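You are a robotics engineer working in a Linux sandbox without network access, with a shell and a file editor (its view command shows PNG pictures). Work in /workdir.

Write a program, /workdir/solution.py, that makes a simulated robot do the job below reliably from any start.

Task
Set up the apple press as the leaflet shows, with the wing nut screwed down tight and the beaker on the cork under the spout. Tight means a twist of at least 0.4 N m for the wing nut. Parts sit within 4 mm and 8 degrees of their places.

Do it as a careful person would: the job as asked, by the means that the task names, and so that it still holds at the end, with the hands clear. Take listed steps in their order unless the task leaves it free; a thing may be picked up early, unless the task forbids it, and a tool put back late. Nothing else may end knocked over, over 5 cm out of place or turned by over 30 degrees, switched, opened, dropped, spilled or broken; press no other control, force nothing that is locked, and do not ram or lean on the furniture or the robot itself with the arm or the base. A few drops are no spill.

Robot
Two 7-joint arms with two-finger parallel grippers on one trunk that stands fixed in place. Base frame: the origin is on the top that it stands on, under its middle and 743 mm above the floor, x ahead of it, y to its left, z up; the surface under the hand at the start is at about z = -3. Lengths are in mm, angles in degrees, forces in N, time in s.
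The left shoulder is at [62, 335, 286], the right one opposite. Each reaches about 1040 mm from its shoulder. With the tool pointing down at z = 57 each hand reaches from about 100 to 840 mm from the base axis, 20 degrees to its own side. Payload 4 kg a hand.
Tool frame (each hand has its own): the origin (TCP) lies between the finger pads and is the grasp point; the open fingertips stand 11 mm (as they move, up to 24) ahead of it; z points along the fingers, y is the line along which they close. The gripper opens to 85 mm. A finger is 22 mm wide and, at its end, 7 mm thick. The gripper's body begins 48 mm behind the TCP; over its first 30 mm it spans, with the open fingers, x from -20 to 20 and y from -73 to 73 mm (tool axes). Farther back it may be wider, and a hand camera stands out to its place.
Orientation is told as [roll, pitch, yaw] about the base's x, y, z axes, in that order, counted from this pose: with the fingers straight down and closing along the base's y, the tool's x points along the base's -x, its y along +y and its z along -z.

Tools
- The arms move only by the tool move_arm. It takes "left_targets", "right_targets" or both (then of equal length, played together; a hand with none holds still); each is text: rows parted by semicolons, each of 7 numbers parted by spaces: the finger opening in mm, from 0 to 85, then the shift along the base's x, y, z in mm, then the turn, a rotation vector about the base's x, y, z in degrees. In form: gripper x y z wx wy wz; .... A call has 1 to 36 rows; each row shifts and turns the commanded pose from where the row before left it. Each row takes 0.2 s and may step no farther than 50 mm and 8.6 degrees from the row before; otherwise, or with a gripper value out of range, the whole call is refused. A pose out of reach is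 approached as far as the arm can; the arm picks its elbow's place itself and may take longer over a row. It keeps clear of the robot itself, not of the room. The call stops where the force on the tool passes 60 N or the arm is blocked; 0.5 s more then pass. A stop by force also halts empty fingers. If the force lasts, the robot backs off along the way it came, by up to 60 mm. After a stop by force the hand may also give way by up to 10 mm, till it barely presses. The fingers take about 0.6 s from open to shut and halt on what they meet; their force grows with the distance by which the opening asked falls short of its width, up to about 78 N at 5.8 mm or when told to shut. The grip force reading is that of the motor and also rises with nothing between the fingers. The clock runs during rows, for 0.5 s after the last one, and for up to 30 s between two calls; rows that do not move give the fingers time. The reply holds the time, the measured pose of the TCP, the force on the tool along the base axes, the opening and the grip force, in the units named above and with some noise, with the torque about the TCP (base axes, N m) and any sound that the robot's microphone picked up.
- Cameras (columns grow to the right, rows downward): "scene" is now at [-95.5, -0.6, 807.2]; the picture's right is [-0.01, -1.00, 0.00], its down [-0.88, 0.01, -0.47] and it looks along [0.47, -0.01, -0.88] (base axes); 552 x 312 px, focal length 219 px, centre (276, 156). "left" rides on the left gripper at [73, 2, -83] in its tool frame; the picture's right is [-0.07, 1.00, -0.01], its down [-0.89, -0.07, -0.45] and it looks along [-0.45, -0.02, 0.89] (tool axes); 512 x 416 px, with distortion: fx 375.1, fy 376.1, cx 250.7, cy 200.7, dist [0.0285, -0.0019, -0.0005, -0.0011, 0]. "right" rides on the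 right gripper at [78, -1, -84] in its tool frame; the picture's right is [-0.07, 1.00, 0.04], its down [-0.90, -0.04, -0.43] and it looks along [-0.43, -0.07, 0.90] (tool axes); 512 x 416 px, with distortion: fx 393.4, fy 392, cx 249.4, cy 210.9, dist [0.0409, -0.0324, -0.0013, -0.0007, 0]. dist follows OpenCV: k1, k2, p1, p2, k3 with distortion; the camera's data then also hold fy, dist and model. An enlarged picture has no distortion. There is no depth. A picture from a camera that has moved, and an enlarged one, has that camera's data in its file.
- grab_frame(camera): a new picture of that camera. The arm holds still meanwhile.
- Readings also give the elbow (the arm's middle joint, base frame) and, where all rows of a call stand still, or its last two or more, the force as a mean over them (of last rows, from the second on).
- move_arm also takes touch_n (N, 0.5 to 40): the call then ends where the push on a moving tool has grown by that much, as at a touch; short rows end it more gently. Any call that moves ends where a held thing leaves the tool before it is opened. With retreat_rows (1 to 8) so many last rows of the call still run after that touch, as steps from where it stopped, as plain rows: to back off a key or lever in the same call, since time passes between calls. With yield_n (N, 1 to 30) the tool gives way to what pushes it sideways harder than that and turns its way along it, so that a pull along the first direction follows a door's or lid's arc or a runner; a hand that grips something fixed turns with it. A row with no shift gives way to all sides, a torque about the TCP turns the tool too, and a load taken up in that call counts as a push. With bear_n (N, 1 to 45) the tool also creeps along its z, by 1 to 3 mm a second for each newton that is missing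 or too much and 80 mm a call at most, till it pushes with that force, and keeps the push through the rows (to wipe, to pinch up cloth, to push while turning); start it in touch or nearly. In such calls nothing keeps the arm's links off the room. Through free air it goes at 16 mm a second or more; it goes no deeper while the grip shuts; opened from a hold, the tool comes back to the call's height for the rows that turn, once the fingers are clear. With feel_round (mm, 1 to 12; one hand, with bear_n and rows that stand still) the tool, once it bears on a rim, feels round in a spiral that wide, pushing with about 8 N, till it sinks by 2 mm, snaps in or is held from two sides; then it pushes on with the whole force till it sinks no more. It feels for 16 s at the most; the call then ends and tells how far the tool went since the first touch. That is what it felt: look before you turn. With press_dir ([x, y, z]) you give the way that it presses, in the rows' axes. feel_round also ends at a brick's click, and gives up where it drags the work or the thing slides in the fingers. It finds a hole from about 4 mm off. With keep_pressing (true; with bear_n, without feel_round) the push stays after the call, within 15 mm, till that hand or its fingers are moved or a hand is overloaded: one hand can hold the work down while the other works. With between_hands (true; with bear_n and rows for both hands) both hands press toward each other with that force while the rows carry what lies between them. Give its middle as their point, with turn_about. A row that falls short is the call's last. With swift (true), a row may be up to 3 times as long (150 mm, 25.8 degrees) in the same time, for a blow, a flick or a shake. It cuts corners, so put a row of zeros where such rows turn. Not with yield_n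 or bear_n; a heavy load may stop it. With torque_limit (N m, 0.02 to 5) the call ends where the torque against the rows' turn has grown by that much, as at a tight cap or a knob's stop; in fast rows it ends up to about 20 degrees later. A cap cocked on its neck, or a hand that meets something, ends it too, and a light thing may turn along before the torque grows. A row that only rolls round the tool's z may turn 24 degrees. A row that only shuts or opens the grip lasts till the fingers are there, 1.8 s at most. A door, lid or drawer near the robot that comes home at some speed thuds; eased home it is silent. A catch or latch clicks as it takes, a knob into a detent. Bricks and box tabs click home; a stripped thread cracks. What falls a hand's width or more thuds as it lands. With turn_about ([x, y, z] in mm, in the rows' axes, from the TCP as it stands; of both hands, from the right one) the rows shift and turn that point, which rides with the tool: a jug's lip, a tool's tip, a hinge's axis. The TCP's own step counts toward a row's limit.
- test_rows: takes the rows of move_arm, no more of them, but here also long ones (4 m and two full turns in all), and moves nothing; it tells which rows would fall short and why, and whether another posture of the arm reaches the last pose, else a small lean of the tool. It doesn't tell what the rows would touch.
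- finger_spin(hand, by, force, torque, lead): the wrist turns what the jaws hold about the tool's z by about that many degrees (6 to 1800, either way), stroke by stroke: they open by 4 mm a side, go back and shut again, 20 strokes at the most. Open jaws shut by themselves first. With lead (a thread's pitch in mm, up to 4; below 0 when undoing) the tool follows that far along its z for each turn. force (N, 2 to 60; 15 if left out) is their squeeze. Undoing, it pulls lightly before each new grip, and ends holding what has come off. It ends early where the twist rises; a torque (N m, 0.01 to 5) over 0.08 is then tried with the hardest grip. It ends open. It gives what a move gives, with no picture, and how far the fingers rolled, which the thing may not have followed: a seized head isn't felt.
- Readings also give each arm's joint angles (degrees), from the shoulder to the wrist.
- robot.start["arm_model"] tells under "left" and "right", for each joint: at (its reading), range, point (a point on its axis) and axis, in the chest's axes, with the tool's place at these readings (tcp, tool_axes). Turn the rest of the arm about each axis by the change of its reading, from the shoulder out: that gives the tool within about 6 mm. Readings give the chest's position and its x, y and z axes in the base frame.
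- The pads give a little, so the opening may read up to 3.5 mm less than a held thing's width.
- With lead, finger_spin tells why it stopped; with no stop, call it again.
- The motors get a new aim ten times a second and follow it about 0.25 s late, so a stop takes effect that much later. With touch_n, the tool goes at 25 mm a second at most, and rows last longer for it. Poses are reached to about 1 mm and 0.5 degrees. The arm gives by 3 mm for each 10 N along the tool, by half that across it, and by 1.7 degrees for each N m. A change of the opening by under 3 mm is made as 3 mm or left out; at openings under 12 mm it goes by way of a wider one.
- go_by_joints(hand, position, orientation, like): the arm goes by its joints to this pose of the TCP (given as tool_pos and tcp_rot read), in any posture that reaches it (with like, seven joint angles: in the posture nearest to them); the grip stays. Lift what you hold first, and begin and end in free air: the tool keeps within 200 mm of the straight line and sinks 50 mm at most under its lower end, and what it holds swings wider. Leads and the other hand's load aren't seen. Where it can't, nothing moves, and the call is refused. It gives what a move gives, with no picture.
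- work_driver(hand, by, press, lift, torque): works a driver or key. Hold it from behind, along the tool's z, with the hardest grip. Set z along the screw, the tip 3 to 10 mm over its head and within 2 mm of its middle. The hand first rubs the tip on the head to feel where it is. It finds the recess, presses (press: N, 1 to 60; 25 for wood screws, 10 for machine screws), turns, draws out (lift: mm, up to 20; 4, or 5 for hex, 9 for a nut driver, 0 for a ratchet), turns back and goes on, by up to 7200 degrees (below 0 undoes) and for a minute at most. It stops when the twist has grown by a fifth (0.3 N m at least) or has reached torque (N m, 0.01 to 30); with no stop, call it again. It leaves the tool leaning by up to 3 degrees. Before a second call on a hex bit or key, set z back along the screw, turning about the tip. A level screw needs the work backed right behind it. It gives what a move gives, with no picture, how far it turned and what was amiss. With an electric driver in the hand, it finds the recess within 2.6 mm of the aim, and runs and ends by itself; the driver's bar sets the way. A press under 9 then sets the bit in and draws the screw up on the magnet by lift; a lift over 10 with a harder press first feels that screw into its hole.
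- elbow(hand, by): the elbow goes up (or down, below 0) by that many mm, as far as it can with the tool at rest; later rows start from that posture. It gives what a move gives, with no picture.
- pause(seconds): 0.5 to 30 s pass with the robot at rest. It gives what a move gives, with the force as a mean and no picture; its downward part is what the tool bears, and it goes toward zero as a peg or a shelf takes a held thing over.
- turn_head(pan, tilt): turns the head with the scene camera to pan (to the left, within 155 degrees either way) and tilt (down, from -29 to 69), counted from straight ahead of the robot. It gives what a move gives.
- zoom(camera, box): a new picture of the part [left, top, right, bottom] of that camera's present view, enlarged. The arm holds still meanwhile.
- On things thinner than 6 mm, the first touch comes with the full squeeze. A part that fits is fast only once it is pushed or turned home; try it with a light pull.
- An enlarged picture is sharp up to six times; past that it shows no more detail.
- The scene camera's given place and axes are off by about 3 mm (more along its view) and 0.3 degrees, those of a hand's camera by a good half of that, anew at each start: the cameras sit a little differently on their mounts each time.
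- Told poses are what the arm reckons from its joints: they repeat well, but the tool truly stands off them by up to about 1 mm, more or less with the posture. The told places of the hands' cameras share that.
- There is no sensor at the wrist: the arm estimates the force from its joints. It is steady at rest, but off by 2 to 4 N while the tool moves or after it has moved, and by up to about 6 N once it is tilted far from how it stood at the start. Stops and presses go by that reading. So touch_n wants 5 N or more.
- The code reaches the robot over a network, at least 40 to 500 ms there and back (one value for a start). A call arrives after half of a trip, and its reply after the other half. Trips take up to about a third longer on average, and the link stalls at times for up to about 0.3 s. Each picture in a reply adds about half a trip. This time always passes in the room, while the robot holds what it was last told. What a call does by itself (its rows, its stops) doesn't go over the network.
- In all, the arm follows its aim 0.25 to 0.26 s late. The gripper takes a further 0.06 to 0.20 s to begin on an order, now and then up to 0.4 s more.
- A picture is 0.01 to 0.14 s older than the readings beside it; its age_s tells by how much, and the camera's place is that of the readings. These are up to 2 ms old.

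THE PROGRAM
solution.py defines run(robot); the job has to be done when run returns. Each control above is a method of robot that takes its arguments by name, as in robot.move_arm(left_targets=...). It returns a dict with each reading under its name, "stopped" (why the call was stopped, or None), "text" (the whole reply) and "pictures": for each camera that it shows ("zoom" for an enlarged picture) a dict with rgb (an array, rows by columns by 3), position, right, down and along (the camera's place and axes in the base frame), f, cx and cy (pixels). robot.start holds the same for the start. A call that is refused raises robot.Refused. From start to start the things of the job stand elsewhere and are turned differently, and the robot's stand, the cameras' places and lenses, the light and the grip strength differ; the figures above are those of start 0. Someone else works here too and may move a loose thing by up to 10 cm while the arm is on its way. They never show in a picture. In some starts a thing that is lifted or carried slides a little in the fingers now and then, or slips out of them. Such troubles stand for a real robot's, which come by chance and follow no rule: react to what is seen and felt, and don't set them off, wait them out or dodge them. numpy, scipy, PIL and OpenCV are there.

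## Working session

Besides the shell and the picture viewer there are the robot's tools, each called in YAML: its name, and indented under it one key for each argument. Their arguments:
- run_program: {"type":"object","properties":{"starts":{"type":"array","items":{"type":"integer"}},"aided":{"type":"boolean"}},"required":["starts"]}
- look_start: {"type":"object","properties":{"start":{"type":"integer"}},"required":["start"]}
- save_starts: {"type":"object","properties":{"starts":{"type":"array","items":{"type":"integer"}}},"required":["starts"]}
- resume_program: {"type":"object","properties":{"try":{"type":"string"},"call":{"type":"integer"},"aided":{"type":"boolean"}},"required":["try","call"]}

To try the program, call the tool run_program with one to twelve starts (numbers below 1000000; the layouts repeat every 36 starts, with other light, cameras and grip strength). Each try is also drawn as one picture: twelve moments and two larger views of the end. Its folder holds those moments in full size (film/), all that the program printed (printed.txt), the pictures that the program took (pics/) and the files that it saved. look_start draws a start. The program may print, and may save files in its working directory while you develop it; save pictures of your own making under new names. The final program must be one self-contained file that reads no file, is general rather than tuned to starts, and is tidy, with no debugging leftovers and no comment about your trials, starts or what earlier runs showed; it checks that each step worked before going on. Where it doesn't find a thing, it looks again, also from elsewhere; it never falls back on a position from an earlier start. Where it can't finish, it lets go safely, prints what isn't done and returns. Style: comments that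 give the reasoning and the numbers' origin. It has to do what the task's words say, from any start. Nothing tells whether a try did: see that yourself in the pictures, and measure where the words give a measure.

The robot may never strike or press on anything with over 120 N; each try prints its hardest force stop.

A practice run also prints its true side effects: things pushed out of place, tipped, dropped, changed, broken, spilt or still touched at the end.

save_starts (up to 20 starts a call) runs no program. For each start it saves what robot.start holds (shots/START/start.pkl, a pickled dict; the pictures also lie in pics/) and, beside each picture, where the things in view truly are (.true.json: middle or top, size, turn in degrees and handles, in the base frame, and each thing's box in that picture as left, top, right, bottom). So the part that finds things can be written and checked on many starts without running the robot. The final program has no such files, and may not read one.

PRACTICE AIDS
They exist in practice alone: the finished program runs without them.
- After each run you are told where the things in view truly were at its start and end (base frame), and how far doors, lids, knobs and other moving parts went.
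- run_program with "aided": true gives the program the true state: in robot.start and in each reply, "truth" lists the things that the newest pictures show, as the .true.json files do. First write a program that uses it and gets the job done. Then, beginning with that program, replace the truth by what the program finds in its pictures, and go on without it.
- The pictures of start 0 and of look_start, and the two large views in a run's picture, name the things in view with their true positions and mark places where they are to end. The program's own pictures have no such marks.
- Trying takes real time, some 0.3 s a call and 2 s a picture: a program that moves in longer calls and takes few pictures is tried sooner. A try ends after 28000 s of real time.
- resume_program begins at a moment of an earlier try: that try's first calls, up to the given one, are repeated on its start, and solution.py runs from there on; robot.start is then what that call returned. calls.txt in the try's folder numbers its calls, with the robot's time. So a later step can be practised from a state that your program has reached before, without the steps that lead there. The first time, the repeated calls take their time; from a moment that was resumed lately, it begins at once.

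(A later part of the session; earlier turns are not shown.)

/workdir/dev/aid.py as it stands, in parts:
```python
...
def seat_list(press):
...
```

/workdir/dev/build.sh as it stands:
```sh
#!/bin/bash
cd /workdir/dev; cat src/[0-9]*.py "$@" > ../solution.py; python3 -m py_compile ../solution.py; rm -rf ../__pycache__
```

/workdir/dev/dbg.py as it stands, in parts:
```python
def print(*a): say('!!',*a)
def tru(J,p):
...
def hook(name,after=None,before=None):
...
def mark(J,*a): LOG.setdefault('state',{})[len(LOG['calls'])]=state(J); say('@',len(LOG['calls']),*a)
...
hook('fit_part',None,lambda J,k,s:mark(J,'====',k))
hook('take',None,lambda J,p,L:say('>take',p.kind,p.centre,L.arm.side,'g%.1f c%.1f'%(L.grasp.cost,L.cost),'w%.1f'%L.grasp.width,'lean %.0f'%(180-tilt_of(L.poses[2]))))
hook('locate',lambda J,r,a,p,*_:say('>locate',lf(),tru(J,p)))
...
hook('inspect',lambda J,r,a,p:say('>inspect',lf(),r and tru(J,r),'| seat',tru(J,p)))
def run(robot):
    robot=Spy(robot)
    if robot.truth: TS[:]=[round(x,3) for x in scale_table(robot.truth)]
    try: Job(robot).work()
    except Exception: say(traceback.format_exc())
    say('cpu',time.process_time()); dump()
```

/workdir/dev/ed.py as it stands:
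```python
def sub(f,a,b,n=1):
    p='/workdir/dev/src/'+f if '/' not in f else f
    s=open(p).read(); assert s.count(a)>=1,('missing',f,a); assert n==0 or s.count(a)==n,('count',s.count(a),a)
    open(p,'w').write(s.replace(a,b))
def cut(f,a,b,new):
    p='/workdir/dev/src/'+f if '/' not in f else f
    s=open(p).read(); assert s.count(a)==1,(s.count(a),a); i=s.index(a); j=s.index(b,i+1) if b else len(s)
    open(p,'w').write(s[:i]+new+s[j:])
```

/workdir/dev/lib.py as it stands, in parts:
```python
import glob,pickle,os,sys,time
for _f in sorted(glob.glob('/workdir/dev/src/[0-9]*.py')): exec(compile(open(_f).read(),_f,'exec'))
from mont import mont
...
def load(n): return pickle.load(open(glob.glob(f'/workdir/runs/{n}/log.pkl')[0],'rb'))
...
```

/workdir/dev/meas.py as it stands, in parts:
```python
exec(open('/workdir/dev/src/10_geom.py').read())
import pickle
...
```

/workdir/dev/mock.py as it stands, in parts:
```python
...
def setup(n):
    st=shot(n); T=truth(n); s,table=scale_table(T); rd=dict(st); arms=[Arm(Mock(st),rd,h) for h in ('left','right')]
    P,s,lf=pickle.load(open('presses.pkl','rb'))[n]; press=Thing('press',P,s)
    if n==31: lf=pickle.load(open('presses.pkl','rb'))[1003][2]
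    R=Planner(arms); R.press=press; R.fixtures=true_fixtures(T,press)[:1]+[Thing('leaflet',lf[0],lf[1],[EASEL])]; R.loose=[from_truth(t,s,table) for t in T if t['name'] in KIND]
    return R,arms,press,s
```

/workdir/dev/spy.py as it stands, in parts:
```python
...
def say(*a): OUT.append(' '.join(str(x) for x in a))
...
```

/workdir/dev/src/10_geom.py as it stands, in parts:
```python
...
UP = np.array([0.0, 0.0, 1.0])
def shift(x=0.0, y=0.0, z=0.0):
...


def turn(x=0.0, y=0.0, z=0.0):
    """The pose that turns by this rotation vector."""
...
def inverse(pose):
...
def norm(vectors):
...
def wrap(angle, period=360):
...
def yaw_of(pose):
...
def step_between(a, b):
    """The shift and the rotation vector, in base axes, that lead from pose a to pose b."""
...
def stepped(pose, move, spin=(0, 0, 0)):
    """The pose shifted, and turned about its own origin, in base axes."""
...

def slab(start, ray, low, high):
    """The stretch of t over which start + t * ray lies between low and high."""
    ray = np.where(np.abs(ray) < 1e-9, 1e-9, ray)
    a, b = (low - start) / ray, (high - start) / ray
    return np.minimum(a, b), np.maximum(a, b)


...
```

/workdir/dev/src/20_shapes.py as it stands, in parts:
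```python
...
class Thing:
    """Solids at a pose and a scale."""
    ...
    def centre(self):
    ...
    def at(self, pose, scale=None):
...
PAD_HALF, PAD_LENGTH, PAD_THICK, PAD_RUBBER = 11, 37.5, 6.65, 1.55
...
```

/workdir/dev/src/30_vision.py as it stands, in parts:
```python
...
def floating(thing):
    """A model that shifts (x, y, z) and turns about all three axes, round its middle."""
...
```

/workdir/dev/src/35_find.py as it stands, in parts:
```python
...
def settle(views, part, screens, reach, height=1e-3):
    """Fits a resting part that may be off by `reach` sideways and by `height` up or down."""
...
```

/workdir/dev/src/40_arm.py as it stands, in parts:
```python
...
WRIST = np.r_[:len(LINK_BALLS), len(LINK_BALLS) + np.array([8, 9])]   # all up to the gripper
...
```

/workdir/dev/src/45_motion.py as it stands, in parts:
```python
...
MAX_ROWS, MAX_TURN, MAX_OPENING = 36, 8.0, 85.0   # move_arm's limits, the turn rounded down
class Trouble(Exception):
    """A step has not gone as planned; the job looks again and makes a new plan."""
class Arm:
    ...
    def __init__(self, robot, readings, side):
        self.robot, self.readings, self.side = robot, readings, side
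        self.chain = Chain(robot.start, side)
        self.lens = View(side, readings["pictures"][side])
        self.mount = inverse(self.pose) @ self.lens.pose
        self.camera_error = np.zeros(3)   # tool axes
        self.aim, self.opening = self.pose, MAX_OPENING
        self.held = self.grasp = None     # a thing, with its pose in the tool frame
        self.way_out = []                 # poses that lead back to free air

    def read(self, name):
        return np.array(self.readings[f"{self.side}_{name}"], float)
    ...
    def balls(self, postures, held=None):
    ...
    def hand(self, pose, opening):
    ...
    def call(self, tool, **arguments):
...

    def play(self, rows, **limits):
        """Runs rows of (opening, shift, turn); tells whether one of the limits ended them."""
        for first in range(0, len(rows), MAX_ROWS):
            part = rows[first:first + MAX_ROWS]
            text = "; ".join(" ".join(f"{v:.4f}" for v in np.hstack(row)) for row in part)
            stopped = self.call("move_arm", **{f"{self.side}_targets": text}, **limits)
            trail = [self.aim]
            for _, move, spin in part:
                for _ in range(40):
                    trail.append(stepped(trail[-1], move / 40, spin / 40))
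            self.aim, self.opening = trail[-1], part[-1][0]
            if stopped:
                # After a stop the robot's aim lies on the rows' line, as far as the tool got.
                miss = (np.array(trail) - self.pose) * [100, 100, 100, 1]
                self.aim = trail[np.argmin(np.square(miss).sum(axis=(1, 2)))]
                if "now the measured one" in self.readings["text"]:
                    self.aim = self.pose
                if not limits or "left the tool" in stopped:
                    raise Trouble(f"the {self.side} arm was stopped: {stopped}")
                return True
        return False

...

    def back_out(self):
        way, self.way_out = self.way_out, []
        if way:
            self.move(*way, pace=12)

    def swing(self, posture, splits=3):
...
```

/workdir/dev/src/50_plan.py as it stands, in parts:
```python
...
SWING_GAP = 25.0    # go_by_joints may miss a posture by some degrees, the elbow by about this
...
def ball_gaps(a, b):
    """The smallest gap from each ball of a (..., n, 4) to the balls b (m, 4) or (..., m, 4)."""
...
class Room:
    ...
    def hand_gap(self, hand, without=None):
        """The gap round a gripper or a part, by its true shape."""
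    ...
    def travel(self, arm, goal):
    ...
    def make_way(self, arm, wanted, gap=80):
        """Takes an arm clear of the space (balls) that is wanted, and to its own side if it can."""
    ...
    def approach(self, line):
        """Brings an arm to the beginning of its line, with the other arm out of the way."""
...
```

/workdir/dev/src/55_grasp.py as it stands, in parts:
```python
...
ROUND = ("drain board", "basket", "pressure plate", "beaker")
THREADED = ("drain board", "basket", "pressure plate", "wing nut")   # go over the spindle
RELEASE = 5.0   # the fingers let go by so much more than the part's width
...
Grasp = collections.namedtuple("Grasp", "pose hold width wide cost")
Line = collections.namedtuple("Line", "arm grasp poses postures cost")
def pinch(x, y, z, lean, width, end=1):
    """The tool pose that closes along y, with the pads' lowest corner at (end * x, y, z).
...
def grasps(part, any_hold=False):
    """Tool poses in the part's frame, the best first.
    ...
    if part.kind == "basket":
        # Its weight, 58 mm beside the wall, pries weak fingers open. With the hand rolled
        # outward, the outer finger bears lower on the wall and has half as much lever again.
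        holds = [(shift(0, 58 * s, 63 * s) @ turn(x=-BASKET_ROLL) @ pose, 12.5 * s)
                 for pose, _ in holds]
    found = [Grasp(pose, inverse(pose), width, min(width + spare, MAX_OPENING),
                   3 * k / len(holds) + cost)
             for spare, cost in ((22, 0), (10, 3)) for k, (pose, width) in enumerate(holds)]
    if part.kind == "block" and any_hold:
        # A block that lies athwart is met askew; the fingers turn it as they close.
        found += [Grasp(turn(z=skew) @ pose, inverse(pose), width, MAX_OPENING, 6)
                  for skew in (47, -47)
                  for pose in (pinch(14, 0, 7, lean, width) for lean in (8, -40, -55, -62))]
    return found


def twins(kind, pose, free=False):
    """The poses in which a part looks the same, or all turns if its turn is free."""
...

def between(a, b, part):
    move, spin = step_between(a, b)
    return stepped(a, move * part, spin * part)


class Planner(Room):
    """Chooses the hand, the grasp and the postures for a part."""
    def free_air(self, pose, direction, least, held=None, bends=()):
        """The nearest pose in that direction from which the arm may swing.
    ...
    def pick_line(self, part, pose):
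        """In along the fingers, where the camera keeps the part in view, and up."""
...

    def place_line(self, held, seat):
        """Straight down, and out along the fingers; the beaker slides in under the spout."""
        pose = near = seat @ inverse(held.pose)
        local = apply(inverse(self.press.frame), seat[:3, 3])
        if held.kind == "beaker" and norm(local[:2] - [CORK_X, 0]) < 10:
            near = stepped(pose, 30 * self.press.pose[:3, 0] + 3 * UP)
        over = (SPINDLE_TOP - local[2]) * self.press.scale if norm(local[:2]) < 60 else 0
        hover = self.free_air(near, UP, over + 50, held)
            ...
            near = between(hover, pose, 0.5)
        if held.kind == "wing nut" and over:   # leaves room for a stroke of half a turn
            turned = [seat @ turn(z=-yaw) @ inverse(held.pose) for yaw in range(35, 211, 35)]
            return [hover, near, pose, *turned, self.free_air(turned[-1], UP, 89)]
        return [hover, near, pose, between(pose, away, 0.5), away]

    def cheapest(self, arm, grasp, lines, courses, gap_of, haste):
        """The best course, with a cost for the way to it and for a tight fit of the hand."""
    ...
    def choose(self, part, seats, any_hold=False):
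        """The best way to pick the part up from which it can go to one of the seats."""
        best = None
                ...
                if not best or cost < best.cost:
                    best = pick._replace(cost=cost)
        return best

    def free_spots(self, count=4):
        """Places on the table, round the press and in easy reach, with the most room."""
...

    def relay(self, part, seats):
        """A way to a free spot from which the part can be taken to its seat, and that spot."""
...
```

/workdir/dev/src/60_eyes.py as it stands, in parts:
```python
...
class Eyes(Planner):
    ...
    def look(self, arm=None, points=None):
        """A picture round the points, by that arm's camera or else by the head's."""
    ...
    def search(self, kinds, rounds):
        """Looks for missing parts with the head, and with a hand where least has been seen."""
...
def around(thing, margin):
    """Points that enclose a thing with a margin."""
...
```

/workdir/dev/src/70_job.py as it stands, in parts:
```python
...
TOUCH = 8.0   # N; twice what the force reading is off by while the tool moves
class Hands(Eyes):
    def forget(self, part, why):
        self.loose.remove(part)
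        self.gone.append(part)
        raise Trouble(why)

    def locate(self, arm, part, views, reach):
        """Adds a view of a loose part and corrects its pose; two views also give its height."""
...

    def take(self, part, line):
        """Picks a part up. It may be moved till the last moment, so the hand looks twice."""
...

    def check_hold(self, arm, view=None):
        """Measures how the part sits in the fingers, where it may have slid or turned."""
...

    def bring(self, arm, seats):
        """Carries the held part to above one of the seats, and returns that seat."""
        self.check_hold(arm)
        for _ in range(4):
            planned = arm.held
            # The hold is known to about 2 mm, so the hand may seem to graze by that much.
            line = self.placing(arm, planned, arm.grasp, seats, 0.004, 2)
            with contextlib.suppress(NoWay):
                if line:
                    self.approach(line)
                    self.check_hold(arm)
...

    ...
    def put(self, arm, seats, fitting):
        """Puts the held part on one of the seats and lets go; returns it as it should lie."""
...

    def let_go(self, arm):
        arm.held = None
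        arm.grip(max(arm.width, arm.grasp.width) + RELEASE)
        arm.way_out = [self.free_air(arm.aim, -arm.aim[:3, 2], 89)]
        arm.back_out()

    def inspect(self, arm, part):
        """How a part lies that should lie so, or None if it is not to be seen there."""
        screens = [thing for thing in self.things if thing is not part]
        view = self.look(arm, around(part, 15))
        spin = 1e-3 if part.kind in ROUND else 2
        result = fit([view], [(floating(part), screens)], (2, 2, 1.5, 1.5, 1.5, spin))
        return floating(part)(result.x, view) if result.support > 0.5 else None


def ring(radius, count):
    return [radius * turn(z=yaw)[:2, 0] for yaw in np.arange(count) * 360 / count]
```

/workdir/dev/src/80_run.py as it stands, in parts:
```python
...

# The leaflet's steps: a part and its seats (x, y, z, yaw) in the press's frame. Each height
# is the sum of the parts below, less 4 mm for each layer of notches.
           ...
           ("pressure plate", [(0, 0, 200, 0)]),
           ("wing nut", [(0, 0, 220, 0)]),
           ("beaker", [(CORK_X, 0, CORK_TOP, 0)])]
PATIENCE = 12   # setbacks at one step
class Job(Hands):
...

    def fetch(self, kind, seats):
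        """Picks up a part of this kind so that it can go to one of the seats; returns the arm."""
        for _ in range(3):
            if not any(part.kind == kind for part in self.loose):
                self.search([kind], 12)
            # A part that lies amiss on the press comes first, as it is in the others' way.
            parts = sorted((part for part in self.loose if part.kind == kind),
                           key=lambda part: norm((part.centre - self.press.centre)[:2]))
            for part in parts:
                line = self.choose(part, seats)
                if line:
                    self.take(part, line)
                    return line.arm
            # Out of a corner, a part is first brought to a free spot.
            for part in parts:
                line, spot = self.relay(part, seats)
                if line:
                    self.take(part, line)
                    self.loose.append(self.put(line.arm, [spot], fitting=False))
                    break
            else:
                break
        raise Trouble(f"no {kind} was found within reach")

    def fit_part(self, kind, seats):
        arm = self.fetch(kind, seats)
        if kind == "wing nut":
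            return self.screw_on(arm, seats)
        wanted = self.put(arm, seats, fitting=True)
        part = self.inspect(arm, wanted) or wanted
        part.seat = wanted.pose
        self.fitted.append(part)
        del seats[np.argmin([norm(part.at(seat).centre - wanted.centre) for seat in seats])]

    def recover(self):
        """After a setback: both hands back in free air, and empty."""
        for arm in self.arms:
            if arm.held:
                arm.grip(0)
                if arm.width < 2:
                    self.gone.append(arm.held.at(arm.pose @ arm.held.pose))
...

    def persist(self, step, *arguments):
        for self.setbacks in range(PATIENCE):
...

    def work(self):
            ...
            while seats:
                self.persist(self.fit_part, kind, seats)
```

```bash
cd /workdir/dev; cp -r src src_c3; cat > /tmp/e1.py <<'E'
import sys; sys.path.insert(0,'/workdir/dev')
from ed import *
f='45_motion.py'
sub(f,'''        self.way_out = []                 # poses that lead back to free air
''','''        self.way_out = []                 # poses that lead back to free air
        self.team = [self]                # with the other arm while that shares the load
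''')
cut(f,'    def play(self, rows','    def back_out','''    def rows(self, poses):
        """The rows that lead through the poses, as text, and the line that they give.

        The robot rounds each row to 0.1, so each one makes up for the rounding before it.
        """
        rows, trail = [], [self.aim]
        for pose in poses:
            move, spin = np.round(step_between(trail[-1], pose), 1)
            rows.append(" ".join(f"{value:.1f}" for value in (self.opening, *move, *spin)))
            for _ in range(40):
                trail.append(stepped(trail[-1], move / 40, spin / 40))
        return "; ".join(rows), np.array(trail)

    def play(self, poses, **limits):
        """Runs a row to each pose; tells whether one of the limits ended the rows."""
        for first in range(0, len(poses), MAX_ROWS):
            motion = np.array(poses[first:first + MAX_ROWS]) @ inverse(self.aim)
            texts, trails = zip(*(arm.rows(motion @ arm.aim) for arm in self.team))
            targets = {f"{arm.side}_targets": text for arm, text in zip(self.team, texts)}
            stopped = self.call("move_arm", **targets, **limits)
            for arm, trail in zip(self.team, trails):
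                # After a stop the robot's aim lies on the rows' line, as far as the tool got.
                miss = np.square((trail - arm.pose) * [100, 100, 100, 1]).sum(axis=(1, 2))
                arm.aim = trail[miss.argmin() if stopped else -1]
                if stopped and "now the measured one" in stopped:
                    arm.aim = arm.pose
            if stopped and (not limits or "left the tool" in stopped):
                raise Trouble(f"the {self.side} arm was stopped: {stopped}")
            if stopped:
                return True
        return False

    def move(self, *poses, pace=25, **limits):
        """Straight lines through the poses, at `pace` mm a row."""
        steps = []
        for a, b in zip([self.aim, *poses], poses):
            move, spin = step_between(a, b)
            count = int(max(norm(move) / pace, norm(spin) / MAX_TURN)) + 1
            steps += [between(a, b, (k + 1) / count) for k in range(count)]
        return self.play(steps, **limits)

    def grip(self, opening):
        for arm in self.team:
            arm.opening = min(opening, MAX_OPENING)
        self.play([self.aim] * 2)

''')
sub('55_grasp.py','''def between(a, b, part):
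    move, spin = step_between(a, b)
    return stepped(a, move * part, spin * part)


''','')
sub('10_geom.py','''def slab(start''','''def between(a, b, share):
    move, spin = step_between(a, b)
    return stepped(a, move * share, spin * share)


def slab(start''')
sub('55_grasp.py','''    def free_spots(self''','''    def carrying(self, part, seat):
        """For each arm, lines that take the basket to its seat without a swing or a turn."""
        found = {arm: [] for arm in self.arms}
        for grasp in grasps(part)[:6]:
            lines = []
            for start in twins(part.kind, part.pose):
                pose = start @ grasp.pose
                over, *down = self.place_line(part.at(grasp.hold),
                                              stepped(start, (seat - start)[:3, 3]))
                lifted = stepped(pose, (over - pose)[2, 3] * UP)
                lines.append([*self.pick_line(part.at(start), pose)[:3], between(pose, lifted, 0.5),
                              *(between(lifted, over, k / 4) for k in range(5)), *down])
            for arm in self.arms:
                courses = sorted(self.courses(arm, lines, without=part), key=lambda each: -each.cost)
                found[arm] += [Line(arm, grasp, lines[k], course.postures, course.cost + grasp.cost)
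                               for k, course in {each.index: each for each in courses}.items()]
        return found.values()

    def pair(self, part, seat):
        """Two lines on which the hands carry the basket together, by opposite sides."""
        def side(line):
            return yaw_of(line.poses[2] @ line.grasp.hold)

        def free(line):
            arm, (hover, _, pose, *onward) = line.arm, line.poses
            hands = [arm.hand(between(pose, hover, t), line.grasp.wide) for t in (0, 0.25, 0.6)]
            hands += [arm.hand(each, line.grasp.width + RELEASE) for each in onward]
            gaps = self.gaps(arm, line.postures[4:9], part.at(line.grasp.hold), without=part)
            return gaps.min() > SWING_GAP and min(self.hand_gap(each, part) for each in hands) > 1

        sides = self.carrying(part, seat)
        pairs = [(a, b) for a, b in itertools.product(*sides) if abs(wrap(side(a) - side(b))) > 150]
        pairs.sort(key=lambda lines: sum(line.cost for line in lines)
                   + self.setbacks * self.random.random())
        verdicts = {}
        for lines in pairs:
            a, b = (line.arm.balls(line.postures) for line in lines)
            if min(ball_gaps(a[:, WRIST], b).min(), ball_gaps(b[:, WRIST], a).min(),
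                   ball_gaps(a, b)[[0, -1]].min(), ball_gaps(a, b).min() + SWING_GAP) > SWING_GAP:
                verdicts.update({id(line): free(line) for line in lines if id(line) not in verdicts})
                if all(verdicts[id(line)] for line in lines):
                    return lines
        return None

    def free_spots(self''')
E
python3 /tmp/e1.py; sed -i "s/R.fixtures=true_fixtures(T,press)\[:1\]+\[Thing('leaflet',lf\[0\],lf\[1\],\[EASEL\])\]/R.leaflet=Thing('leaflet',lf[0],lf[1],[EASEL])/" mock.py; head -12 lib.py; cat > t9.py <<'E'
from mock import *
for n in map(int,sys.argv[1:]):
    t0=time.time(); R,arms,press,s=setup(n); SL=seat_list(press)
    R.loose=[p for p in R.loose if p.kind!='drain board']; R.fitted=[Thing('drain board',SL[0][1][0],s)]
    p=[p for p in R.loose if p.kind=='basket']
    if not p: print(n,'nobasket'); continue
    p=p[0]; L=R.pair(p,SL[1][1][0]); t=time.time()-t0; msg=''
    if L:
        try: R.approach(L[0]); R.travel(L[1].arm,L[1].postures[0])
        except Trouble as e: msg=str(e)
    print(n,p.centre[:2].astype(int),press.pose[:2,3].astype(int),L and ['%.1f/%.1f'%(l.grasp.cost,l.cost) for l in L],msg,'%.0fs'%t,flush=True)
E
./build.sh; export OMP_NUM_THREADS=1 OPENBLAS_NUM_THREADS=1; python3 t9.py $(seq 0 17) > /tmp/o1 2>&1 & python3 t9.py $(seq 18 35) >/tmp/o2 2>&1; wait; cat /tmp/o1 /tmp/o2 | tr -d "'"
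```

```text
import glob,pickle,os,sys,time
for _f in sorted(glob.glob('/workdir/dev/src/[0-9]*.py')): exec(compile(open(_f).read(),_f,'exec'))
from mont import mont
from truth import truth
np.set_printoptions(suppress=True,precision=2,linewidth=170)
def canvas(v,k=1):
    a=v.rgb.astype(float); im=(255*np.clip(a/np.percentile(a,99.7),0,1)**.75).astype(np.uint8)
    return cv2.resize(im,None,fx=k,fy=k,interpolation=cv2.INTER_CUBIC) if k!=1 else im.copy()
def draw(im,v,t,col=(0,255,255),screens=()):
    k=im.shape[1]/v.size[0]; P=apply(t.frame,t.edges(v.eye)[:,:3]); P=P[v.sees(P,screens)]
    for u in ((v.project(P)+.5)*k).astype(int): im[u[1]:u[1]+1+(k>1.2),u[0]:u[0]+1+(k>1.2)]=col
    return im
0 [120 182] [340  -7] None  5s
1 [187 214] [252  40] None  5s
2 [162 129] [306  29] [2.0/5.5, 0.5/0.7]  5s
3 [134  36] [320 135] None  5s
4 [350 218] [328  63] [0.5/0.8, 0.5/0.5]  6s
5 [483  34] [310 -16] [0.0/0.4, 0.0/0.0]  5s
6 [162 134] [324 -57] [1.0/2.0, 0.5/1.2]  5s
7 [132 166] [312 150] None  6s
8 [183 186] [300  48] [0.0/1.2, 0.5/1.2]  5s
9 [221 311] [364 158] [0.0/2.1, 0.0/0.8]  6s
10 [ -3 512] [220 344] None  5s
11 [ 415 -216] [473 -17] [0.0/1.8, 0.0/0.6]  6s
12 [157 119] [248 -71] None  6s
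13 [198 173] [327 -11] [0.0/2.0, 0.0/0.7]  5s
14 [328 105] [326 -63] [1.5/1.5, 0.0/0.1]  5s
15 [178 -79] [ 317 -159] None  6s
16 [578 309] [315  44] [1.5/3.2, 1.5/4.6]  5s
17 [358 140] [341 -37] [0.5/1.1, 0.0/0.2]  5s
18 [177 114] [346 -12] [0.5/1.0, 0.5/4.0]  5s
19 [280  43] [ 347 -117] [0.0/1.4, 0.0/0.8]  6s
20 [448 279] [245   4] [0.0/0.6, 0.0/1.6]  5s
21 [177 133] [296 -30] None  5s
22 [349 219] [293  52] [0.5/0.9, 0.5/0.6]  5s
23 [268 366] [320 190] [0.5/0.7, 0.5/1.6]  6s
24 [261 274] [325  84] [0.0/1.8, 0.0/0.3]  6s
25 [227 219] [299  50] [0.0/0.5, 0.0/0.4]  5s
26 [ 481 -224] [ 310 -204] [0.0/0.9, 0.0/0.4]  5s
27 [301 156] [330 -22] [0.5/1.3, 0.0/0.3]  6s
28 [175 153] [317  -7] [0.0/0.9, 0.0/1.1]  6s
29 [397 518] [317 325] [0.0/1.7, 2.0/4.6]  5s
30 [129  14] [291  11] [2.0/3.7, 0.5/2.3]  6s
31 [ 320 -278] [428 -61] [0.0/1.0, 0.0/0.1]  5s
32 [163 164] [264 -61] [0.0/1.5, 0.0/1.6]  5s
33 [ 156 -115] [ 293 -178] None  6s
34 [ 49 480] [271 302] None  5s
35 [270 344] [435 224] [0.5/0.9, 0.5/0.8]  6s
```

```bash
cd /workdir/dev; cat > /tmp/e2.py <<'E'
import sys; sys.path.insert(0,'/workdir/dev')
from ed import *
f='55_grasp.py'
sub(f,'''    if part.kind == "block" and any_hold:
''','''    if part.kind == "basket" and any_hold:
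        # Away from the spindle, one finger can go deep into the hole that is meant for it.
        pose = pinch(PAD_HALF, 35.5 * s, 30 * s, 0, 51 * s)
        found = [Grasp(pose, inverse(pose), 51 * s, 51 * s + 9, -10)
                 for pose in (pose, pose @ turn(z=180))] + found
    if part.kind == "block" and any_hold:
''')
sub(f,'''                    best = pick._replace(cost=cost)
        return best
''','''                    best = pick._replace(cost=cost)
        return [best] if best else []
''')
sub(f,'''        """The best way to pick the part up from which it can go to one of the seats."""''','''        """The best line, if any, to pick the part up so that it can go to one of the seats."""''')
sub(f,'''    def pair(self, part, seat):
        """Two lines on which the hands carry the basket together, by opposite sides."""
''','''    def pair(self, part, seats):
        """Two lines on which the hands carry the basket together, by opposite sides.

        One hand can hold it by the rim, but loses it as soon as it slides a little.
        """
''')
sub(f,"sides = self.carrying(part, seat)","sides = self.carrying(part, seats[0])")
sub(f,'''                    return lines
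        return None
''','''                    return lines
        return []
''')
cut(f,'    def relay(self',None,'''    def relay(self, part, seats, plan):
        """A line to a free spot from which there is such a plan for the part, and that spot."""
        for spot in self.free_spots(6):
            for yaw in (0,) if part.kind in ROUND else (0, 90):
                if plan(part.at(spot @ turn(z=yaw)), seats):
                    lines = self.choose(part, [spot @ turn(z=yaw)], any_hold=True)
                    if lines:
                        return lines, spot @ turn(z=yaw)
        return [], None

    def screwing(self, nut):
        """The best line for a stroke: down round the nut's hub, half a turn, and up."""
        grasp = grasps(nut)[0]
        poses = [pose @ grasp.pose for pose in twins(nut.kind, nut.pose)]
        lines = [[*self.pick_line(nut, pose)[:3], *self.stroke(pose)] for pose in poses]
        found = []
        for arm in self.arms:
            def gap_of(index):
                return min(self.hand_gap(arm.hand(pose, grasp.wide), nut) for pose in lines[index])

            courses = self.courses(arm, lines, without=nut)
            found.append(self.cheapest(arm, grasp, lines, courses, gap_of, 0.01))
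        if not any(found):
            raise Trouble("no hand has room to turn the wing nut")
        return min(filter(None, found), key=lambda line: line.cost)
''')
sub(f,'''        if held.kind == "wing nut" and over:   # leaves room for a stroke of half a turn
            turned = [seat @ turn(z=-yaw) @ inverse(held.pose) for yaw in range(35, 211, 35)]
            return [hover, near, pose, *turned, self.free_air(turned[-1], UP, 89)]
''','''        if held.kind == "wing nut" and over:   # its wings must point where a stroke can begin
            return [hover, near, pose, *self.stroke(pose)]
''')
sub(f,'''    def place_line(self''','''    def stroke(self, pose):
        """Half a turn clockwise from this pose, and up."""
        turned = [stepped(pose, 0, -yaw * UP) for yaw in range(36, 181, 36)]
        return [*turned, self.free_air(turned[-1], UP, 89)]

    def place_line(self''')
f='70_job.py'
cut(f,'    def take(self','    def check_hold','''    def reach_for(self, part, line):
        """Sets the fingers round a part. It may be moved till the last, so the hand looks twice."""
        arm, grasp, hover, views = line.arm, line.grasp, line.poses[0], []
        on_part = turn(z=yaw_of(line.poses[2] @ inverse(grasp.pose)) - yaw_of(part.pose)) @ grasp.pose
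        arm.grasp, arm.way_out = grasp, [hover]
        arm.grip(grasp.wide)
        self.locate(arm, part, views, 6)
        pose = part.pose @ on_part
        if self.hand_gap(arm.hand(pose, grasp.wide), part) < -1:
            raise Trouble(f"there is no room for the fingers beside the {part.kind}")
        if arm.move(between(pose, hover, 0.7), stepped(pose, 5 * UP), pace=5, touch_n=TOUCH):
            self.forget(part, f"the hand met something on its way to the {part.kind}")
        self.locate(arm, part, views, 2)
        pose = part.pose @ on_part
        if part.kind == "basket":
            # Only 16 mm of its wall stand above the pulp, so the finger feels for the pulp.
            arm.grip(grasp.width + 8)
            pose = stepped(pose, -5 * UP)
        if arm.move(pose, pace=2, touch_n=TOUCH - 2):
            arm.move(stepped(arm.aim, 1.5 * UP))
        arm.grip(grasp.width + RELEASE)

    def take(self, part, lines):
        """Picks a part up, with one hand or with both; returns the arm that leads."""
        arm, grasp, poses = lines[0][:3]
        self.approach(lines[0])
        for line in lines[1:]:
            self.travel(line.arm, line.postures[0])
        for line in lines:
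            self.reach_for(part, line)
        arm.team = [line.arm for line in lines]
        arm.grip(0)
        # The basket's wall lies aslant between the pads, which makes its width less sure.
        slack = 6 if part.kind == "basket" else 3.5
        if any(abs(each.width - grasp.width) > slack for each in arm.team):
            arm.grip(grasp.wide)
            self.forget(part, f"the fingers missed the {part.kind}")
        self.loose.remove(part)
        arm.held = part.at(grasp.hold)
        for each in arm.team:
            each.way_out = [stepped(each.aim, step_between(poses[2], poses[4])[0])]
        arm.move(stepped(arm.aim, 12 * UP), *arm.way_out, pace=12)
        for each in arm.team:
            each.way_out = []
        return arm

''')
sub(f,'''        self.check_hold(arm)
        for _ in range(4):
''','''        self.check_hold(arm)
        if len(arm.team) > 1:
            seat = shift(*seats[0][:3, 3]) @ turn(z=yaw_of(arm.aim @ arm.held.pose))
            arm.move(self.place_line(arm.held, seat)[0], pace=12)
            self.check_hold(arm)
            return seat
        for _ in range(4):
''')
cut(f,'    def let_go','    def inspect','''    def let_go(self, arm):
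        arm.held = None
        arm.grip(max(arm.width, arm.grasp.width) + RELEASE)
        team, arm.team = arm.team, [arm]
        for each in team:
            each.way_out = [self.free_air(each.aim, -each.aim[:3, 2], 89)]
        for each in team:
            each.back_out()

''')
sub(f,'''        self.loose.remove(part)
        self.gone.append(part)
''','''        if part in self.loose:
            self.loose.remove(part)
            self.gone.append(part)
''')
f='80_run.py'
sub(f,'''("wing nut", [(0, 0, 220, 0)]),''','''("wing nut", [(0, 0, NUT_START, 0)]),''')
sub(f,'''# The leaflet's steps''','''# The nut slips over the spindle's tip to NUT_START, where its thread (M12) takes hold.
NUT_START, NUT_HOME, PITCH = 232, 220, 1.75
# The twist, in N m, that is aimed at: twice what is asked, as its reading is off by up to 0.2.
TIGHT = 0.9

# The leaflet's steps''')
cut(f,'    def fetch','    def persist','''    def fetch(self, kind, seats):
        """Picks up a part of this kind so that it can go to one of the seats; returns the arm."""
        plans = [self.pair] * (kind == "basket" and self.setbacks < PATIENCE / 2) + [self.choose]
        for plan, _ in itertools.product(plans, range(3)):
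            if not any(part.kind == kind for part in self.loose):
                self.search([kind], 12)
            # A part that lies amiss on the press comes first, as it is in the others' way.
            parts = sorted((part for part in self.loose if part.kind == kind),
                           key=lambda part: norm((part.centre - self.press.centre)[:2]))
            for part in parts:
                lines = plan(part, seats)
                if lines:
                    return self.take(part, lines)
            # Out of a corner, a part is first brought to a free spot.
            for part in parts:
                lines, spot = self.relay(part, seats, plan)
                if lines:
                    self.loose.append(self.put(self.take(part, lines), [spot], fitting=False))
                    break
        raise Trouble(f"no {kind} was found within reach")

    def fit_part(self, kind, seats):
        arm = self.fetch(kind, seats)
        wanted = self.put(arm, seats, fitting=True)
        part = self.inspect(arm, wanted)
        if not part:
            self.gone.append(wanted)
            raise Trouble(f"the {kind} is not to be seen in its place")
        if not in_place(part, wanted):
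            self.loose.append(part)
            raise Trouble(f"the {kind} does not sit right")
        part.seat = wanted.pose
        self.fitted.append(part)
        del seats[np.argmin([norm(part.at(seat).centre - wanted.centre) for seat in seats])]

    def twist(self, arm, start):
        """Turns the gripped nut by half a turn, or till it is tight; tells whether it is."""
        def turned(angle):
            return stepped(start, -PITCH * angle / 360 * UP, -angle * UP)

        angle = 0
        while arm.move(turned(90 + angle / 2), turned(180), torque_limit=TIGHT / 2):
            # A stop lets the twist off, so it is taken up again in small steps and read at rest.
            angle = wrap(yaw_of(turned(90)) - yaw_of(arm.aim)) + 90
            for _ in range(10):
                angle = min(angle + 3, 180)
                arm.move(turned(angle))
                if arm.read("wrist_torque")[2] > TIGHT:
                    return True
                if angle == 180:
                    return False
        return False

    def tighten(self, nut):
        """Screws the nut down in half turns; between them the fingers go back over the wings."""
        line = self.screwing(nut)
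        arm, grasp, home = line.arm, line.grasp, self.seat(0, 0, NUT_HOME, 0)[2, 3]
        self.approach(line)
        self.reach_for(nut, line)
        start = arm.aim
        # It takes 14 strokes, and more where the pads slip on the hub till they meet the wings.
        for _ in range(24):
            arm.grip(0)
            tight = self.twist(arm, start)
            sunk = np.clip(nut.pose[2, 3] - home, 0, PITCH / 2)
            nut.pose = stepped(nut.pose, -sunk * UP, step_between(start, arm.aim)[1])
            start = stepped(start, -sunk * UP)
            arm.move(stepped(arm.aim, 0, 3 * tight * UP))   # lets the arm's own twist off
            arm.grip(grasp.wide)
            if tight:
                break
            # The wings end 19 mm above the fingertips.
            arm.move(*(stepped(start, 25 * UP, -angle * UP) for angle in (180, 90, 0)))
            if arm.move(start, pace=5, touch_n=TOUCH):
                raise Trouble("the fingers met a wing of the nut")
        arm.back_out()
        self.find_wings(arm, nut)
        if not tight or nut.pose[2, 3] > home + 4:
            raise Trouble("the wing nut has not come down tight")

    def recover(self):
        """After a setback: both hands back in free air, and empty."""
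        for arm in self.arms:
            if arm.held and len(arm.team) > 1:   # the hand that still has the basket keeps it
                basket = arm.held.at(arm.pose @ arm.held.pose)
                (other, keeper), arm.team = sorted(arm.team, key=lambda each: each.width), [arm]
                keeper.held = basket.at(inverse(keeper.pose) @ basket.pose)
                self.let_go(other)
            arm.team = [arm]
        for arm in self.arms:
            if arm.held:
                arm.grip(0)
                if arm.width < 2:
                    self.gone.append(arm.held.at(arm.pose @ arm.held.pose))
                    arm.held = None
            if not arm.held and not arm.opening:
                arm.grip(arm.grasp.wide)
            arm.back_out()
            if arm.held:
                self.loose.append(self.put(arm, self.free_spots(), fitting=False))

''')
sub(f,'''                self.persist(self.fit_part, kind, seats)''','''                self.persist(self.fit_part, kind, seats)
            if kind == "wing nut":
                self.persist(self.tighten, self.fitted[-1])''')
sub('70_job.py','''def ring(''','''def in_place(part, wanted):
    """Within the task's 4 mm and 8 degrees, with a margin for the camera's error."""
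    move, spin = part.centre - wanted.centre, step_between(wanted.pose, part.pose)[1]
    # The spindle centres what goes over it better than the camera can tell.
    return norm(move[2:] if part.kind in THREADED else move) < 3.3 and norm(spin) < 5


def ring(''')
sub('70_job.py','''        return floating(part)(result.x, view) if result.support > 0.5 else None
''','''        return floating(part)(result.x, view) if result.support > 0.5 else None

    def find_wings(self, arm, nut):
        """Measures how high the nut sits on the spindle, and where its wings point."""
        view, screens = self.look(arm, around(nut, 35)), [self.press]
        found = [settle([view], nut.at(nut.pose @ turn(z=yaw)), screens, 3, 4)
                 for yaw in range(0, 180, 12)]
        nut.pose = max(found, key=lambda each: each[1].support)[0].pose
''')
E
python3 /tmp/e2.py; grep -n "def settle" -A22 src/35_find.py; grep -n "^def fit(" -B3 -A52 src/30_vision.py
```

```text
71:def settle(views, part, screens, reach, height=1e-3):
72-    """Fits a resting part that may be off by `reach` sideways and by `height` up or down."""
73-    spin = 1e-3 if part.kind in RIMS else 1.3 * reach
74-    model = upright(part)
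75-    result = fit(views, [(model, screens)], (reach, reach, height, spin))
76-    return model(result.x, None), result
77-
78-
79-def stands_out(view, part, screens):
80-    """How cleanly a part's outline parts its shade from the wood's, and how like that shade is."""
81-    points = grid((-120, 120), (-120, 120), MAP_PITCH) + [*part.centre[:2], part.pose[2, 3] - 0.5]
82-    seen, shade = view.sees_map(points, screens), shades(view, points)
83-    covered = part.hides(points.reshape(-1, 3), view.eye).reshape(seen.shape)
84-    away = ndimage.distance_transform_edt(~covered) * MAP_PITCH
85-    inside, outside = covered & seen, (away > 2) & (away < 9) & seen
86-    if inside.sum() <= 0.3 * covered.sum() or outside.sum() < 50:
87-        return 0.0, 0.0
88-    own, wood = (np.median(shade[mask & seen], axis=0) for mask in (covered, ~covered & (away < 60)))
89-    nearer = contrast(shade, own) < contrast(shade, wood)
90-    mean, spread = SHADES[part.kind]
91-    odd = norm((own - wood * [1, 0, 0] - mean) / spread)
92-    return nearer[inside].mean() - nearer[outside].mean(), 1 / (1 + (odd / 3) ** 4)
93-
110-Fit = collections.namedtuple("Fit", "x support share probes")
111-
112-
113:def fit(views, models, spread, search=None, start=None):
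114-    """Finds the parameters x that lay the models' edges on the pictures.
115-
116-    A model is (place, screens): place(x, view) gives the thing, and the screens may hide it.
117-    `spread` is how far each parameter is expected to be from 0. A wide random search over
118-    `search` comes first, because an edge easily locks on to its neighbour; least squares
119-    follow. Support is the mean weight of the edges (0 to 1), share the part of them in sight.
120-    """
121-    spread = np.array(spread, float)
122-    search = spread if search is None else np.array(search, float)
123-    x = np.zeros(len(spread)) if start is None else np.array(start, float)
124-    random = np.random.default_rng(0)
125-
126-    def probe(reach):
127-        probes = [Probe(view, place, x, screens, reach)
128-                  for view in views for place, screens in models]
129-        return [p for p in probes if p.count]
130-
131-    for part in (1.0, 0.4) if search.any() else ():
132-        probes = probe(4 * part * search.max())
133-        if probes:
134-            draws = np.vstack([np.zeros(len(x)), random.normal(size=(2500, len(x)))])
135-            changes = draws * search * part
136-            votes = sum(p.votes(changes, 0.2 * part * search.max()) for p in probes)
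137-            x = x + changes[np.argmax(votes * (1 - 0.01 * norm(draws * (search > 0)) ** 2))]
138-    for width in (1.0, 0.7, 0.5, 0.4, 0.4):
139-        probes = probe(3 * width)
140-        if not probes:
141-            return Fit(x, 0.0, 0.0, [])
142-        matrix, pull = np.diag(spread ** -2.0), -x / spread ** 2
143-        for p in probes:
144-            offset, weight = p.nearest(width)
145-            # An edge point is good to a pixel, and to 0.6 mm for the sake of the bevels; as
146-            # neighbours err alike, all of them count as 30 at the most.
147-            weight = weight / (1 + (0.6 * p.per_mm) ** 2) * min(1, 30 / p.count)
148-            matrix += p.slopes.T @ (p.slopes * weight[:, None])
149-            pull += p.slopes.T @ (offset * weight)
150-        x = x + np.linalg.solve(matrix, pull)
151-    support = np.concatenate([p.nearest(0.6)[1] for p in probes]).mean()
152-    return Fit(x, support, max(p.share for p in probes), probes)
153-
154-
155-def grid(x_range, y_range, pitch):
156-    """Points (rows, columns, 3) over a rectangle at z = 0."""
157-    x, y = np.meshgrid(np.arange(*x_range, pitch), np.arange(*y_range, pitch), indexing="ij")
158-    return np.dstack([x, y, 0.0 * x])
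159-
160-
161-def find_tray(view):
162-    """The middle of the press's tray: a green disc of 150 mm with no green around it."""
163-    points = grid((-200, 950), (-800, 800), 5) + [0, 0, TRAY_FLOOR]
164-    seen = view.sees(points.reshape(-1, 3)).reshape(points.shape[:2])
165-    if not seen.any():
```

```bash
cd /workdir/dev; cat > /tmp/e3.py <<'E'
import sys; sys.path.insert(0,'/workdir/dev')
from ed import *
sub('45_motion.py','''        way, self.way_out = self.way_out, []
        if way:
            self.move(*way, pace=12)
''','''        """Leaves a narrow place by the way it came, without turning."""
        way, self.way_out = self.way_out, []
        if way:
            self.move(*(stepped(self.aim, (pose - self.aim)[:3, 3]) for pose in way), pace=12)
''')
f='80_run.py'
sub(f,'''        line = self.screwing(nut)
        arm, grasp, home''','''        line = self.screwing(nut)
        if self.setbacks:
            self.approach(line)
            self.find_wings(line.arm, nut)
            line = self.screwing(nut)
        arm, grasp, home''')
sub(f,'''                self.persist(self.tighten, self.fitted[-1])''','''                self.persist(self.tighten, self.fitted[-1])
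        for arm in self.arms:
            with contextlib.suppress(Trouble):
                self.make_way(arm, self.press.balls)''')
d='/workdir/dev/dbg.py'
sub(d,"hook('take',None,lambda J,p,L:say(","hook('reach_for',None,lambda J,p,L:say(")
sub(d,"def run(robot):","""hook('tighten',lambda J,r,n:say('>tight z %.1f'%((n.pose[2,3]-J.table)/J.press.scale),tru(J,n)),lambda J,n:mark(J,'==== tighten'))
def run(robot):""")
sub(d,"    try: Job(robot).work()","    try: Job(robot).work(); say('>DONE')")
E
python3 /tmp/e3.py; ./build.sh aid.py spy.py dbg.py
```

```text
(no output)
```

run_program:
  starts: [6,0,4,5]
  aided: true

```text
start 6: the program ran to its end; ended at 756 s after 361 calls; force stops 0; side effects: none; picture: runs/028_start6/film.png
truly, at the start (base frame, mm): drain board middle [494.0, -6.0, 1.0], turned 87.0 degrees; press basket middle [162.0, 134.0, 25.0], turned 49.0 degrees; half-moon plate middle [473.0, 365.0, 2.0], turned 127.0 degrees; half-moon plate middle [218.0, 274.0, 2.0], turned 147.0 degrees; notched block middle [480.0, 227.0, 0.0], turned 26.0 degrees; notched block middle [296.0, -402.0, 0.0], turned 111.0 degrees; notched block middle [490.0, -205.0, 0.0], turned -68.0 degrees; notched block middle [290.0, -299.0, 0.0], turned 103.0 degrees; pressure plate middle [391.0, -284.0, 0.0], turned 44.0 degrees; enamel beaker middle [179.0, -175.0, 16.0], turned -101.0 degrees; wing nut middle [476.0, -399.0, 2.0], turned 114.0 degrees
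truly, at the end (base frame, mm): drain board middle [326.0, -64.0, 81.0], turned 108.0 degrees; press basket middle [325.0, -65.0, 113.0], turned 51.0 degrees; half-moon plate middle [351.0, -61.0, 143.0], turned -83.0 degrees; half-moon plate middle [299.0, -68.0, 143.0], turned 96.0 degrees; notched block middle [350.0, -61.0, 176.0], turned 98.0 degrees; notched block middle [304.0, -68.0, 176.0], turned 97.0 degrees; notched block middle [328.0, -88.0, 160.0], turned 7.0 degrees; notched block middle [322.0, -41.0, 160.0], turned -173.0 degrees; pressure plate middle [327.0, -64.0, 195.0], turned 44.0 degrees; enamel beaker middle [340.0, -180.0, 29.0], turned -41.0 degrees; wing nut middle [327.0, -64.0, 217.0], turned 66.0 degrees

start 0: the program ran to its end; ended at 2093 s after 1122 calls; force stops 0; side effects: none; picture: runs/028_start0/film.png
truly, at the start (base frame, mm): drain board middle [597.0, 175.0, 8.0], turned 111.0 degrees; press basket middle [120.0, 182.0, 31.0], turned -167.0 degrees; half-moon plate middle [199.0, 383.0, 9.0], turned 119.0 degrees; half-moon plate middle [509.0, -394.0, 9.0], turned -71.0 degrees; notched block middle [523.0, -70.0, 7.0], turned 60.0 degrees; notched block middle [411.0, -494.0, 7.0], turned 149.0 degrees; notched block middle [380.0, -287.0, 7.0], turned -16.0 degrees; notched block middle [393.0, 276.0, 7.0], turned 60.0 degrees; pressure plate middle [354.0, 140.0, 7.0], turned -100.0 degrees; enamel beaker middle [458.0, 58.0, 22.0], turned 61.0 degrees; wing nut middle [300.0, -200.0, 9.0], turned 180.0 degrees
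truly, at the end (base frame, mm): drain board middle [342.0, -5.0, 86.0], turned 91.0 degrees; press basket middle [342.0, -5.0, 116.0], turned -171.0 degrees; half-moon plate middle [316.0, -7.0, 145.0], turned 94.0 degrees; notched block middle [321.0, -6.0, 177.0], turned 96.0 degrees; notched block middle [343.0, -28.0, 162.0], turned 6.0 degrees; pressure plate middle [343.0, -5.0, 196.0], turned -141.0 degrees; enamel beaker middle [353.0, -117.0, 35.0], turned -59.0 degrees; wing nut middle [342.0, -5.0, 217.0], turned 134.0 degrees

start 4: the program ran to its end; ended at 831 s after 382 calls; force stops 0; side effects: none; picture: runs/028_start4/film.png
truly, at the start (base frame, mm): drain board middle [566.0, 289.0, 7.0], turned -169.0 degrees; press basket middle [350.0, 218.0, 29.0], turned 69.0 degrees; half-moon plate middle [379.0, -300.0, 8.0], turned -87.0 degrees; notched block middle [218.0, -128.0, 6.0], turned 5.0 degrees; notched block middle [374.0, -114.0, 6.0], turned 156.0 degrees; notched block middle [290.0, -190.0, 6.0], turned -99.0 degrees; notched block middle [390.0, -178.0, 6.0], turned -41.0 degrees; pressure plate middle [298.0, 462.0, 6.0], turned -161.0 degrees; enamel beaker middle [456.0, -1.0, 21.0], turned 54.0 degrees; wing nut middle [501.0, 478.0, 8.0], turned -74.0 degrees; press leaflet middle [627.0, -336.0, 120.0], turned -97.0 degrees
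truly, at the end (base frame, mm): drain board middle [332.0, 63.0, 83.0], turned 151.0 degrees; press basket middle [333.0, 65.0, 113.0], turned 63.0 degrees; half-moon plate middle [309.0, 66.0, 142.0], turned 86.0 degrees; half-moon plate middle [359.0, 63.0, 142.0], turned -94.0 degrees; notched block middle [332.0, 42.0, 158.0], turned 177.0 degrees; notched block middle [310.0, 65.0, 173.0], turned -93.0 degrees; notched block middle [355.0, 63.0, 173.0], turned -93.0 degrees; pressure plate middle [333.0, 65.0, 191.0], turned 100.0 degrees; enamel beaker middle [326.0, -44.0, 34.0], turned -6.0 degrees; wing nut middle [332.0, 64.0, 212.0], turned 7.0 degrees; press leaflet middle [627.0, -336.0, 120.0], turned -97.0 degrees

start 5: the program ran to its end; ended at 865 s after 389 calls; force stops 0; side effects: none; picture: runs/028_start5/film.png
truly, at the start (base frame, mm): drain board middle [489.0, 227.0, 6.0], turned -145.0 degrees; press basket middle [483.0, 34.0, 30.0], turned -11.0 degrees; half-moon plate middle [80.0, 207.0, 7.0], turned -162.0 degrees; half-moon plate middle [476.0, 405.0, 7.0], turned -56.0 degrees; notched block middle [255.0, -313.0, 5.0], turned 147.0 degrees; notched block middle [443.0, -362.0, 5.0], turned 170.0 degrees; notched block middle [140.0, -119.0, 5.0], turned 136.0 degrees; notched block middle [198.0, -416.0, 5.0], turned -94.0 degrees; pressure plate middle [251.0, 273.0, 5.0], turned 127.0 degrees; enamel beaker middle [508.0, -101.0, 21.0], turned -82.0 degrees; wing nut middle [60.0, -206.0, 7.0], turned 139.0 degrees
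truly, at the end (base frame, mm): drain board middle [316.0, -14.0, 88.0], turned 175.0 degrees; press basket middle [317.0, -14.0, 120.0], turned -12.0 degrees; half-moon plate middle [290.0, -14.0, 152.0], turned 88.0 degrees; half-moon plate middle [344.0, -16.0, 152.0], turned -92.0 degrees; notched block middle [316.0, -40.0, 170.0], turned 178.0 degrees; notched block middle [340.0, -17.0, 186.0], turned -92.0 degrees; notched block middle [318.0, 8.0, 170.0], turned 177.0 degrees; notched block middle [292.0, -15.0, 186.0], turned -92.0 degrees; pressure plate middle [317.0, -15.0, 206.0], turned 107.0 degrees; enamel beaker middle [313.0, -136.0, 35.0], turned -162.0 degrees; wing nut middle [316.0, -15.0, 228.0], turned 35.0 degrees; press leaflet middle [664.0, -363.0, 135.0], turned -88.0 degrees
```

```bash
cd /workdir; cat > dev/sm.py <<'E'
# summary of runs: troubles, slides, end errors (aided)
import sys,glob,pickle,re,numpy as np
np.set_printoptions(suppress=True,precision=1,linewidth=170)
for d in sorted(glob.glob('/workdir/runs/%s_*'%sys.argv[1]),key=lambda d:int(d.split('start')[1])):
    try: T=open(d+'/say.txt').read().split('\n')
    except OSError: print(d,'no say'); continue
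    L=pickle.load(open(d+'/log.pkl','rb')); out=[]; call=0; kind=''; first=0
    grip=max(max(c[2].get('left_grip_force',0),c[2].get('right_grip_force',0)) for c in L['calls'])
    for l in T:
        m=re.match(r'  #(\d+)',l)
        if m: call=m[1]
        if l.startswith('>take'): kind=l[6:9]; first=1
        if l.startswith('!!') or 'Error' in l or 'REFUSED' in l and 0: out.append('\n   %s %s'%(call,l.replace('!! Trying again, as ','').replace('; the commanded pose is now the measured one','')[:130]))
        if l.startswith('>hold'):
            x=np.array(re.search(r'x \[(.*?)\]',l)[1].split(),float)
            if np.linalg.norm(x[:3])>3 or np.linalg.norm(x[3:])>6: out.append('slide@%s %s %.0fmm/%.0fd%s'%(call,kind,np.linalg.norm(x[:3]),np.linalg.norm(x[3:]),'L'*first))
            first=0
    end=[c[2]['time'] for c in L['calls'] if 'time' in c[2]][-1]
    print(d.split('_')[1],'DONE' if '>DONE' in T else 'FAILED','calls',len(L['calls']),'t %.0f'%end,'grip %.0f'%grip,[l[1:14] for l in T if l.startswith('>tight')],' '.join(out[:14]),'...%d'%len(out) if len(out)>14 else '')
E
python3 dev/sm.py 028
```

```text
start0 DONE calls 1122 t 2093 grip 78 ['tight z 219.9'] slide@104 hal 3mm/0dL 
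   127 the half-moon does not go down to its place. 
   172 the half-moon does not go down to its place. 
   217 the half-moon does not go down to its place. slide@238 hal 4mm/0dL 
   262 the half-moon does not go down to its place. 
   307 the half-moon does not go down to its place. 
   370 the block does not go down to its place. 
   437 the block does not go down to its place. 
   478 the block does not go down to its place. 
   520 the block does not go down to its place. 
   562 the block does not go down to its place. 
   603 the block does not go down to its place. 
   645 the block does not go down to its place. ...20
start4 DONE calls 382 t 831 grip 78 ['tight z 219.5'] 
   98 the half-moon is not where it was. 
start5 DONE calls 389 t 865 grip 56 ['tight z 220.5']  
start6 DONE calls 361 t 756 grip 32 ['tight z 221.4'] 
   53 the basket is not where it was. 
```

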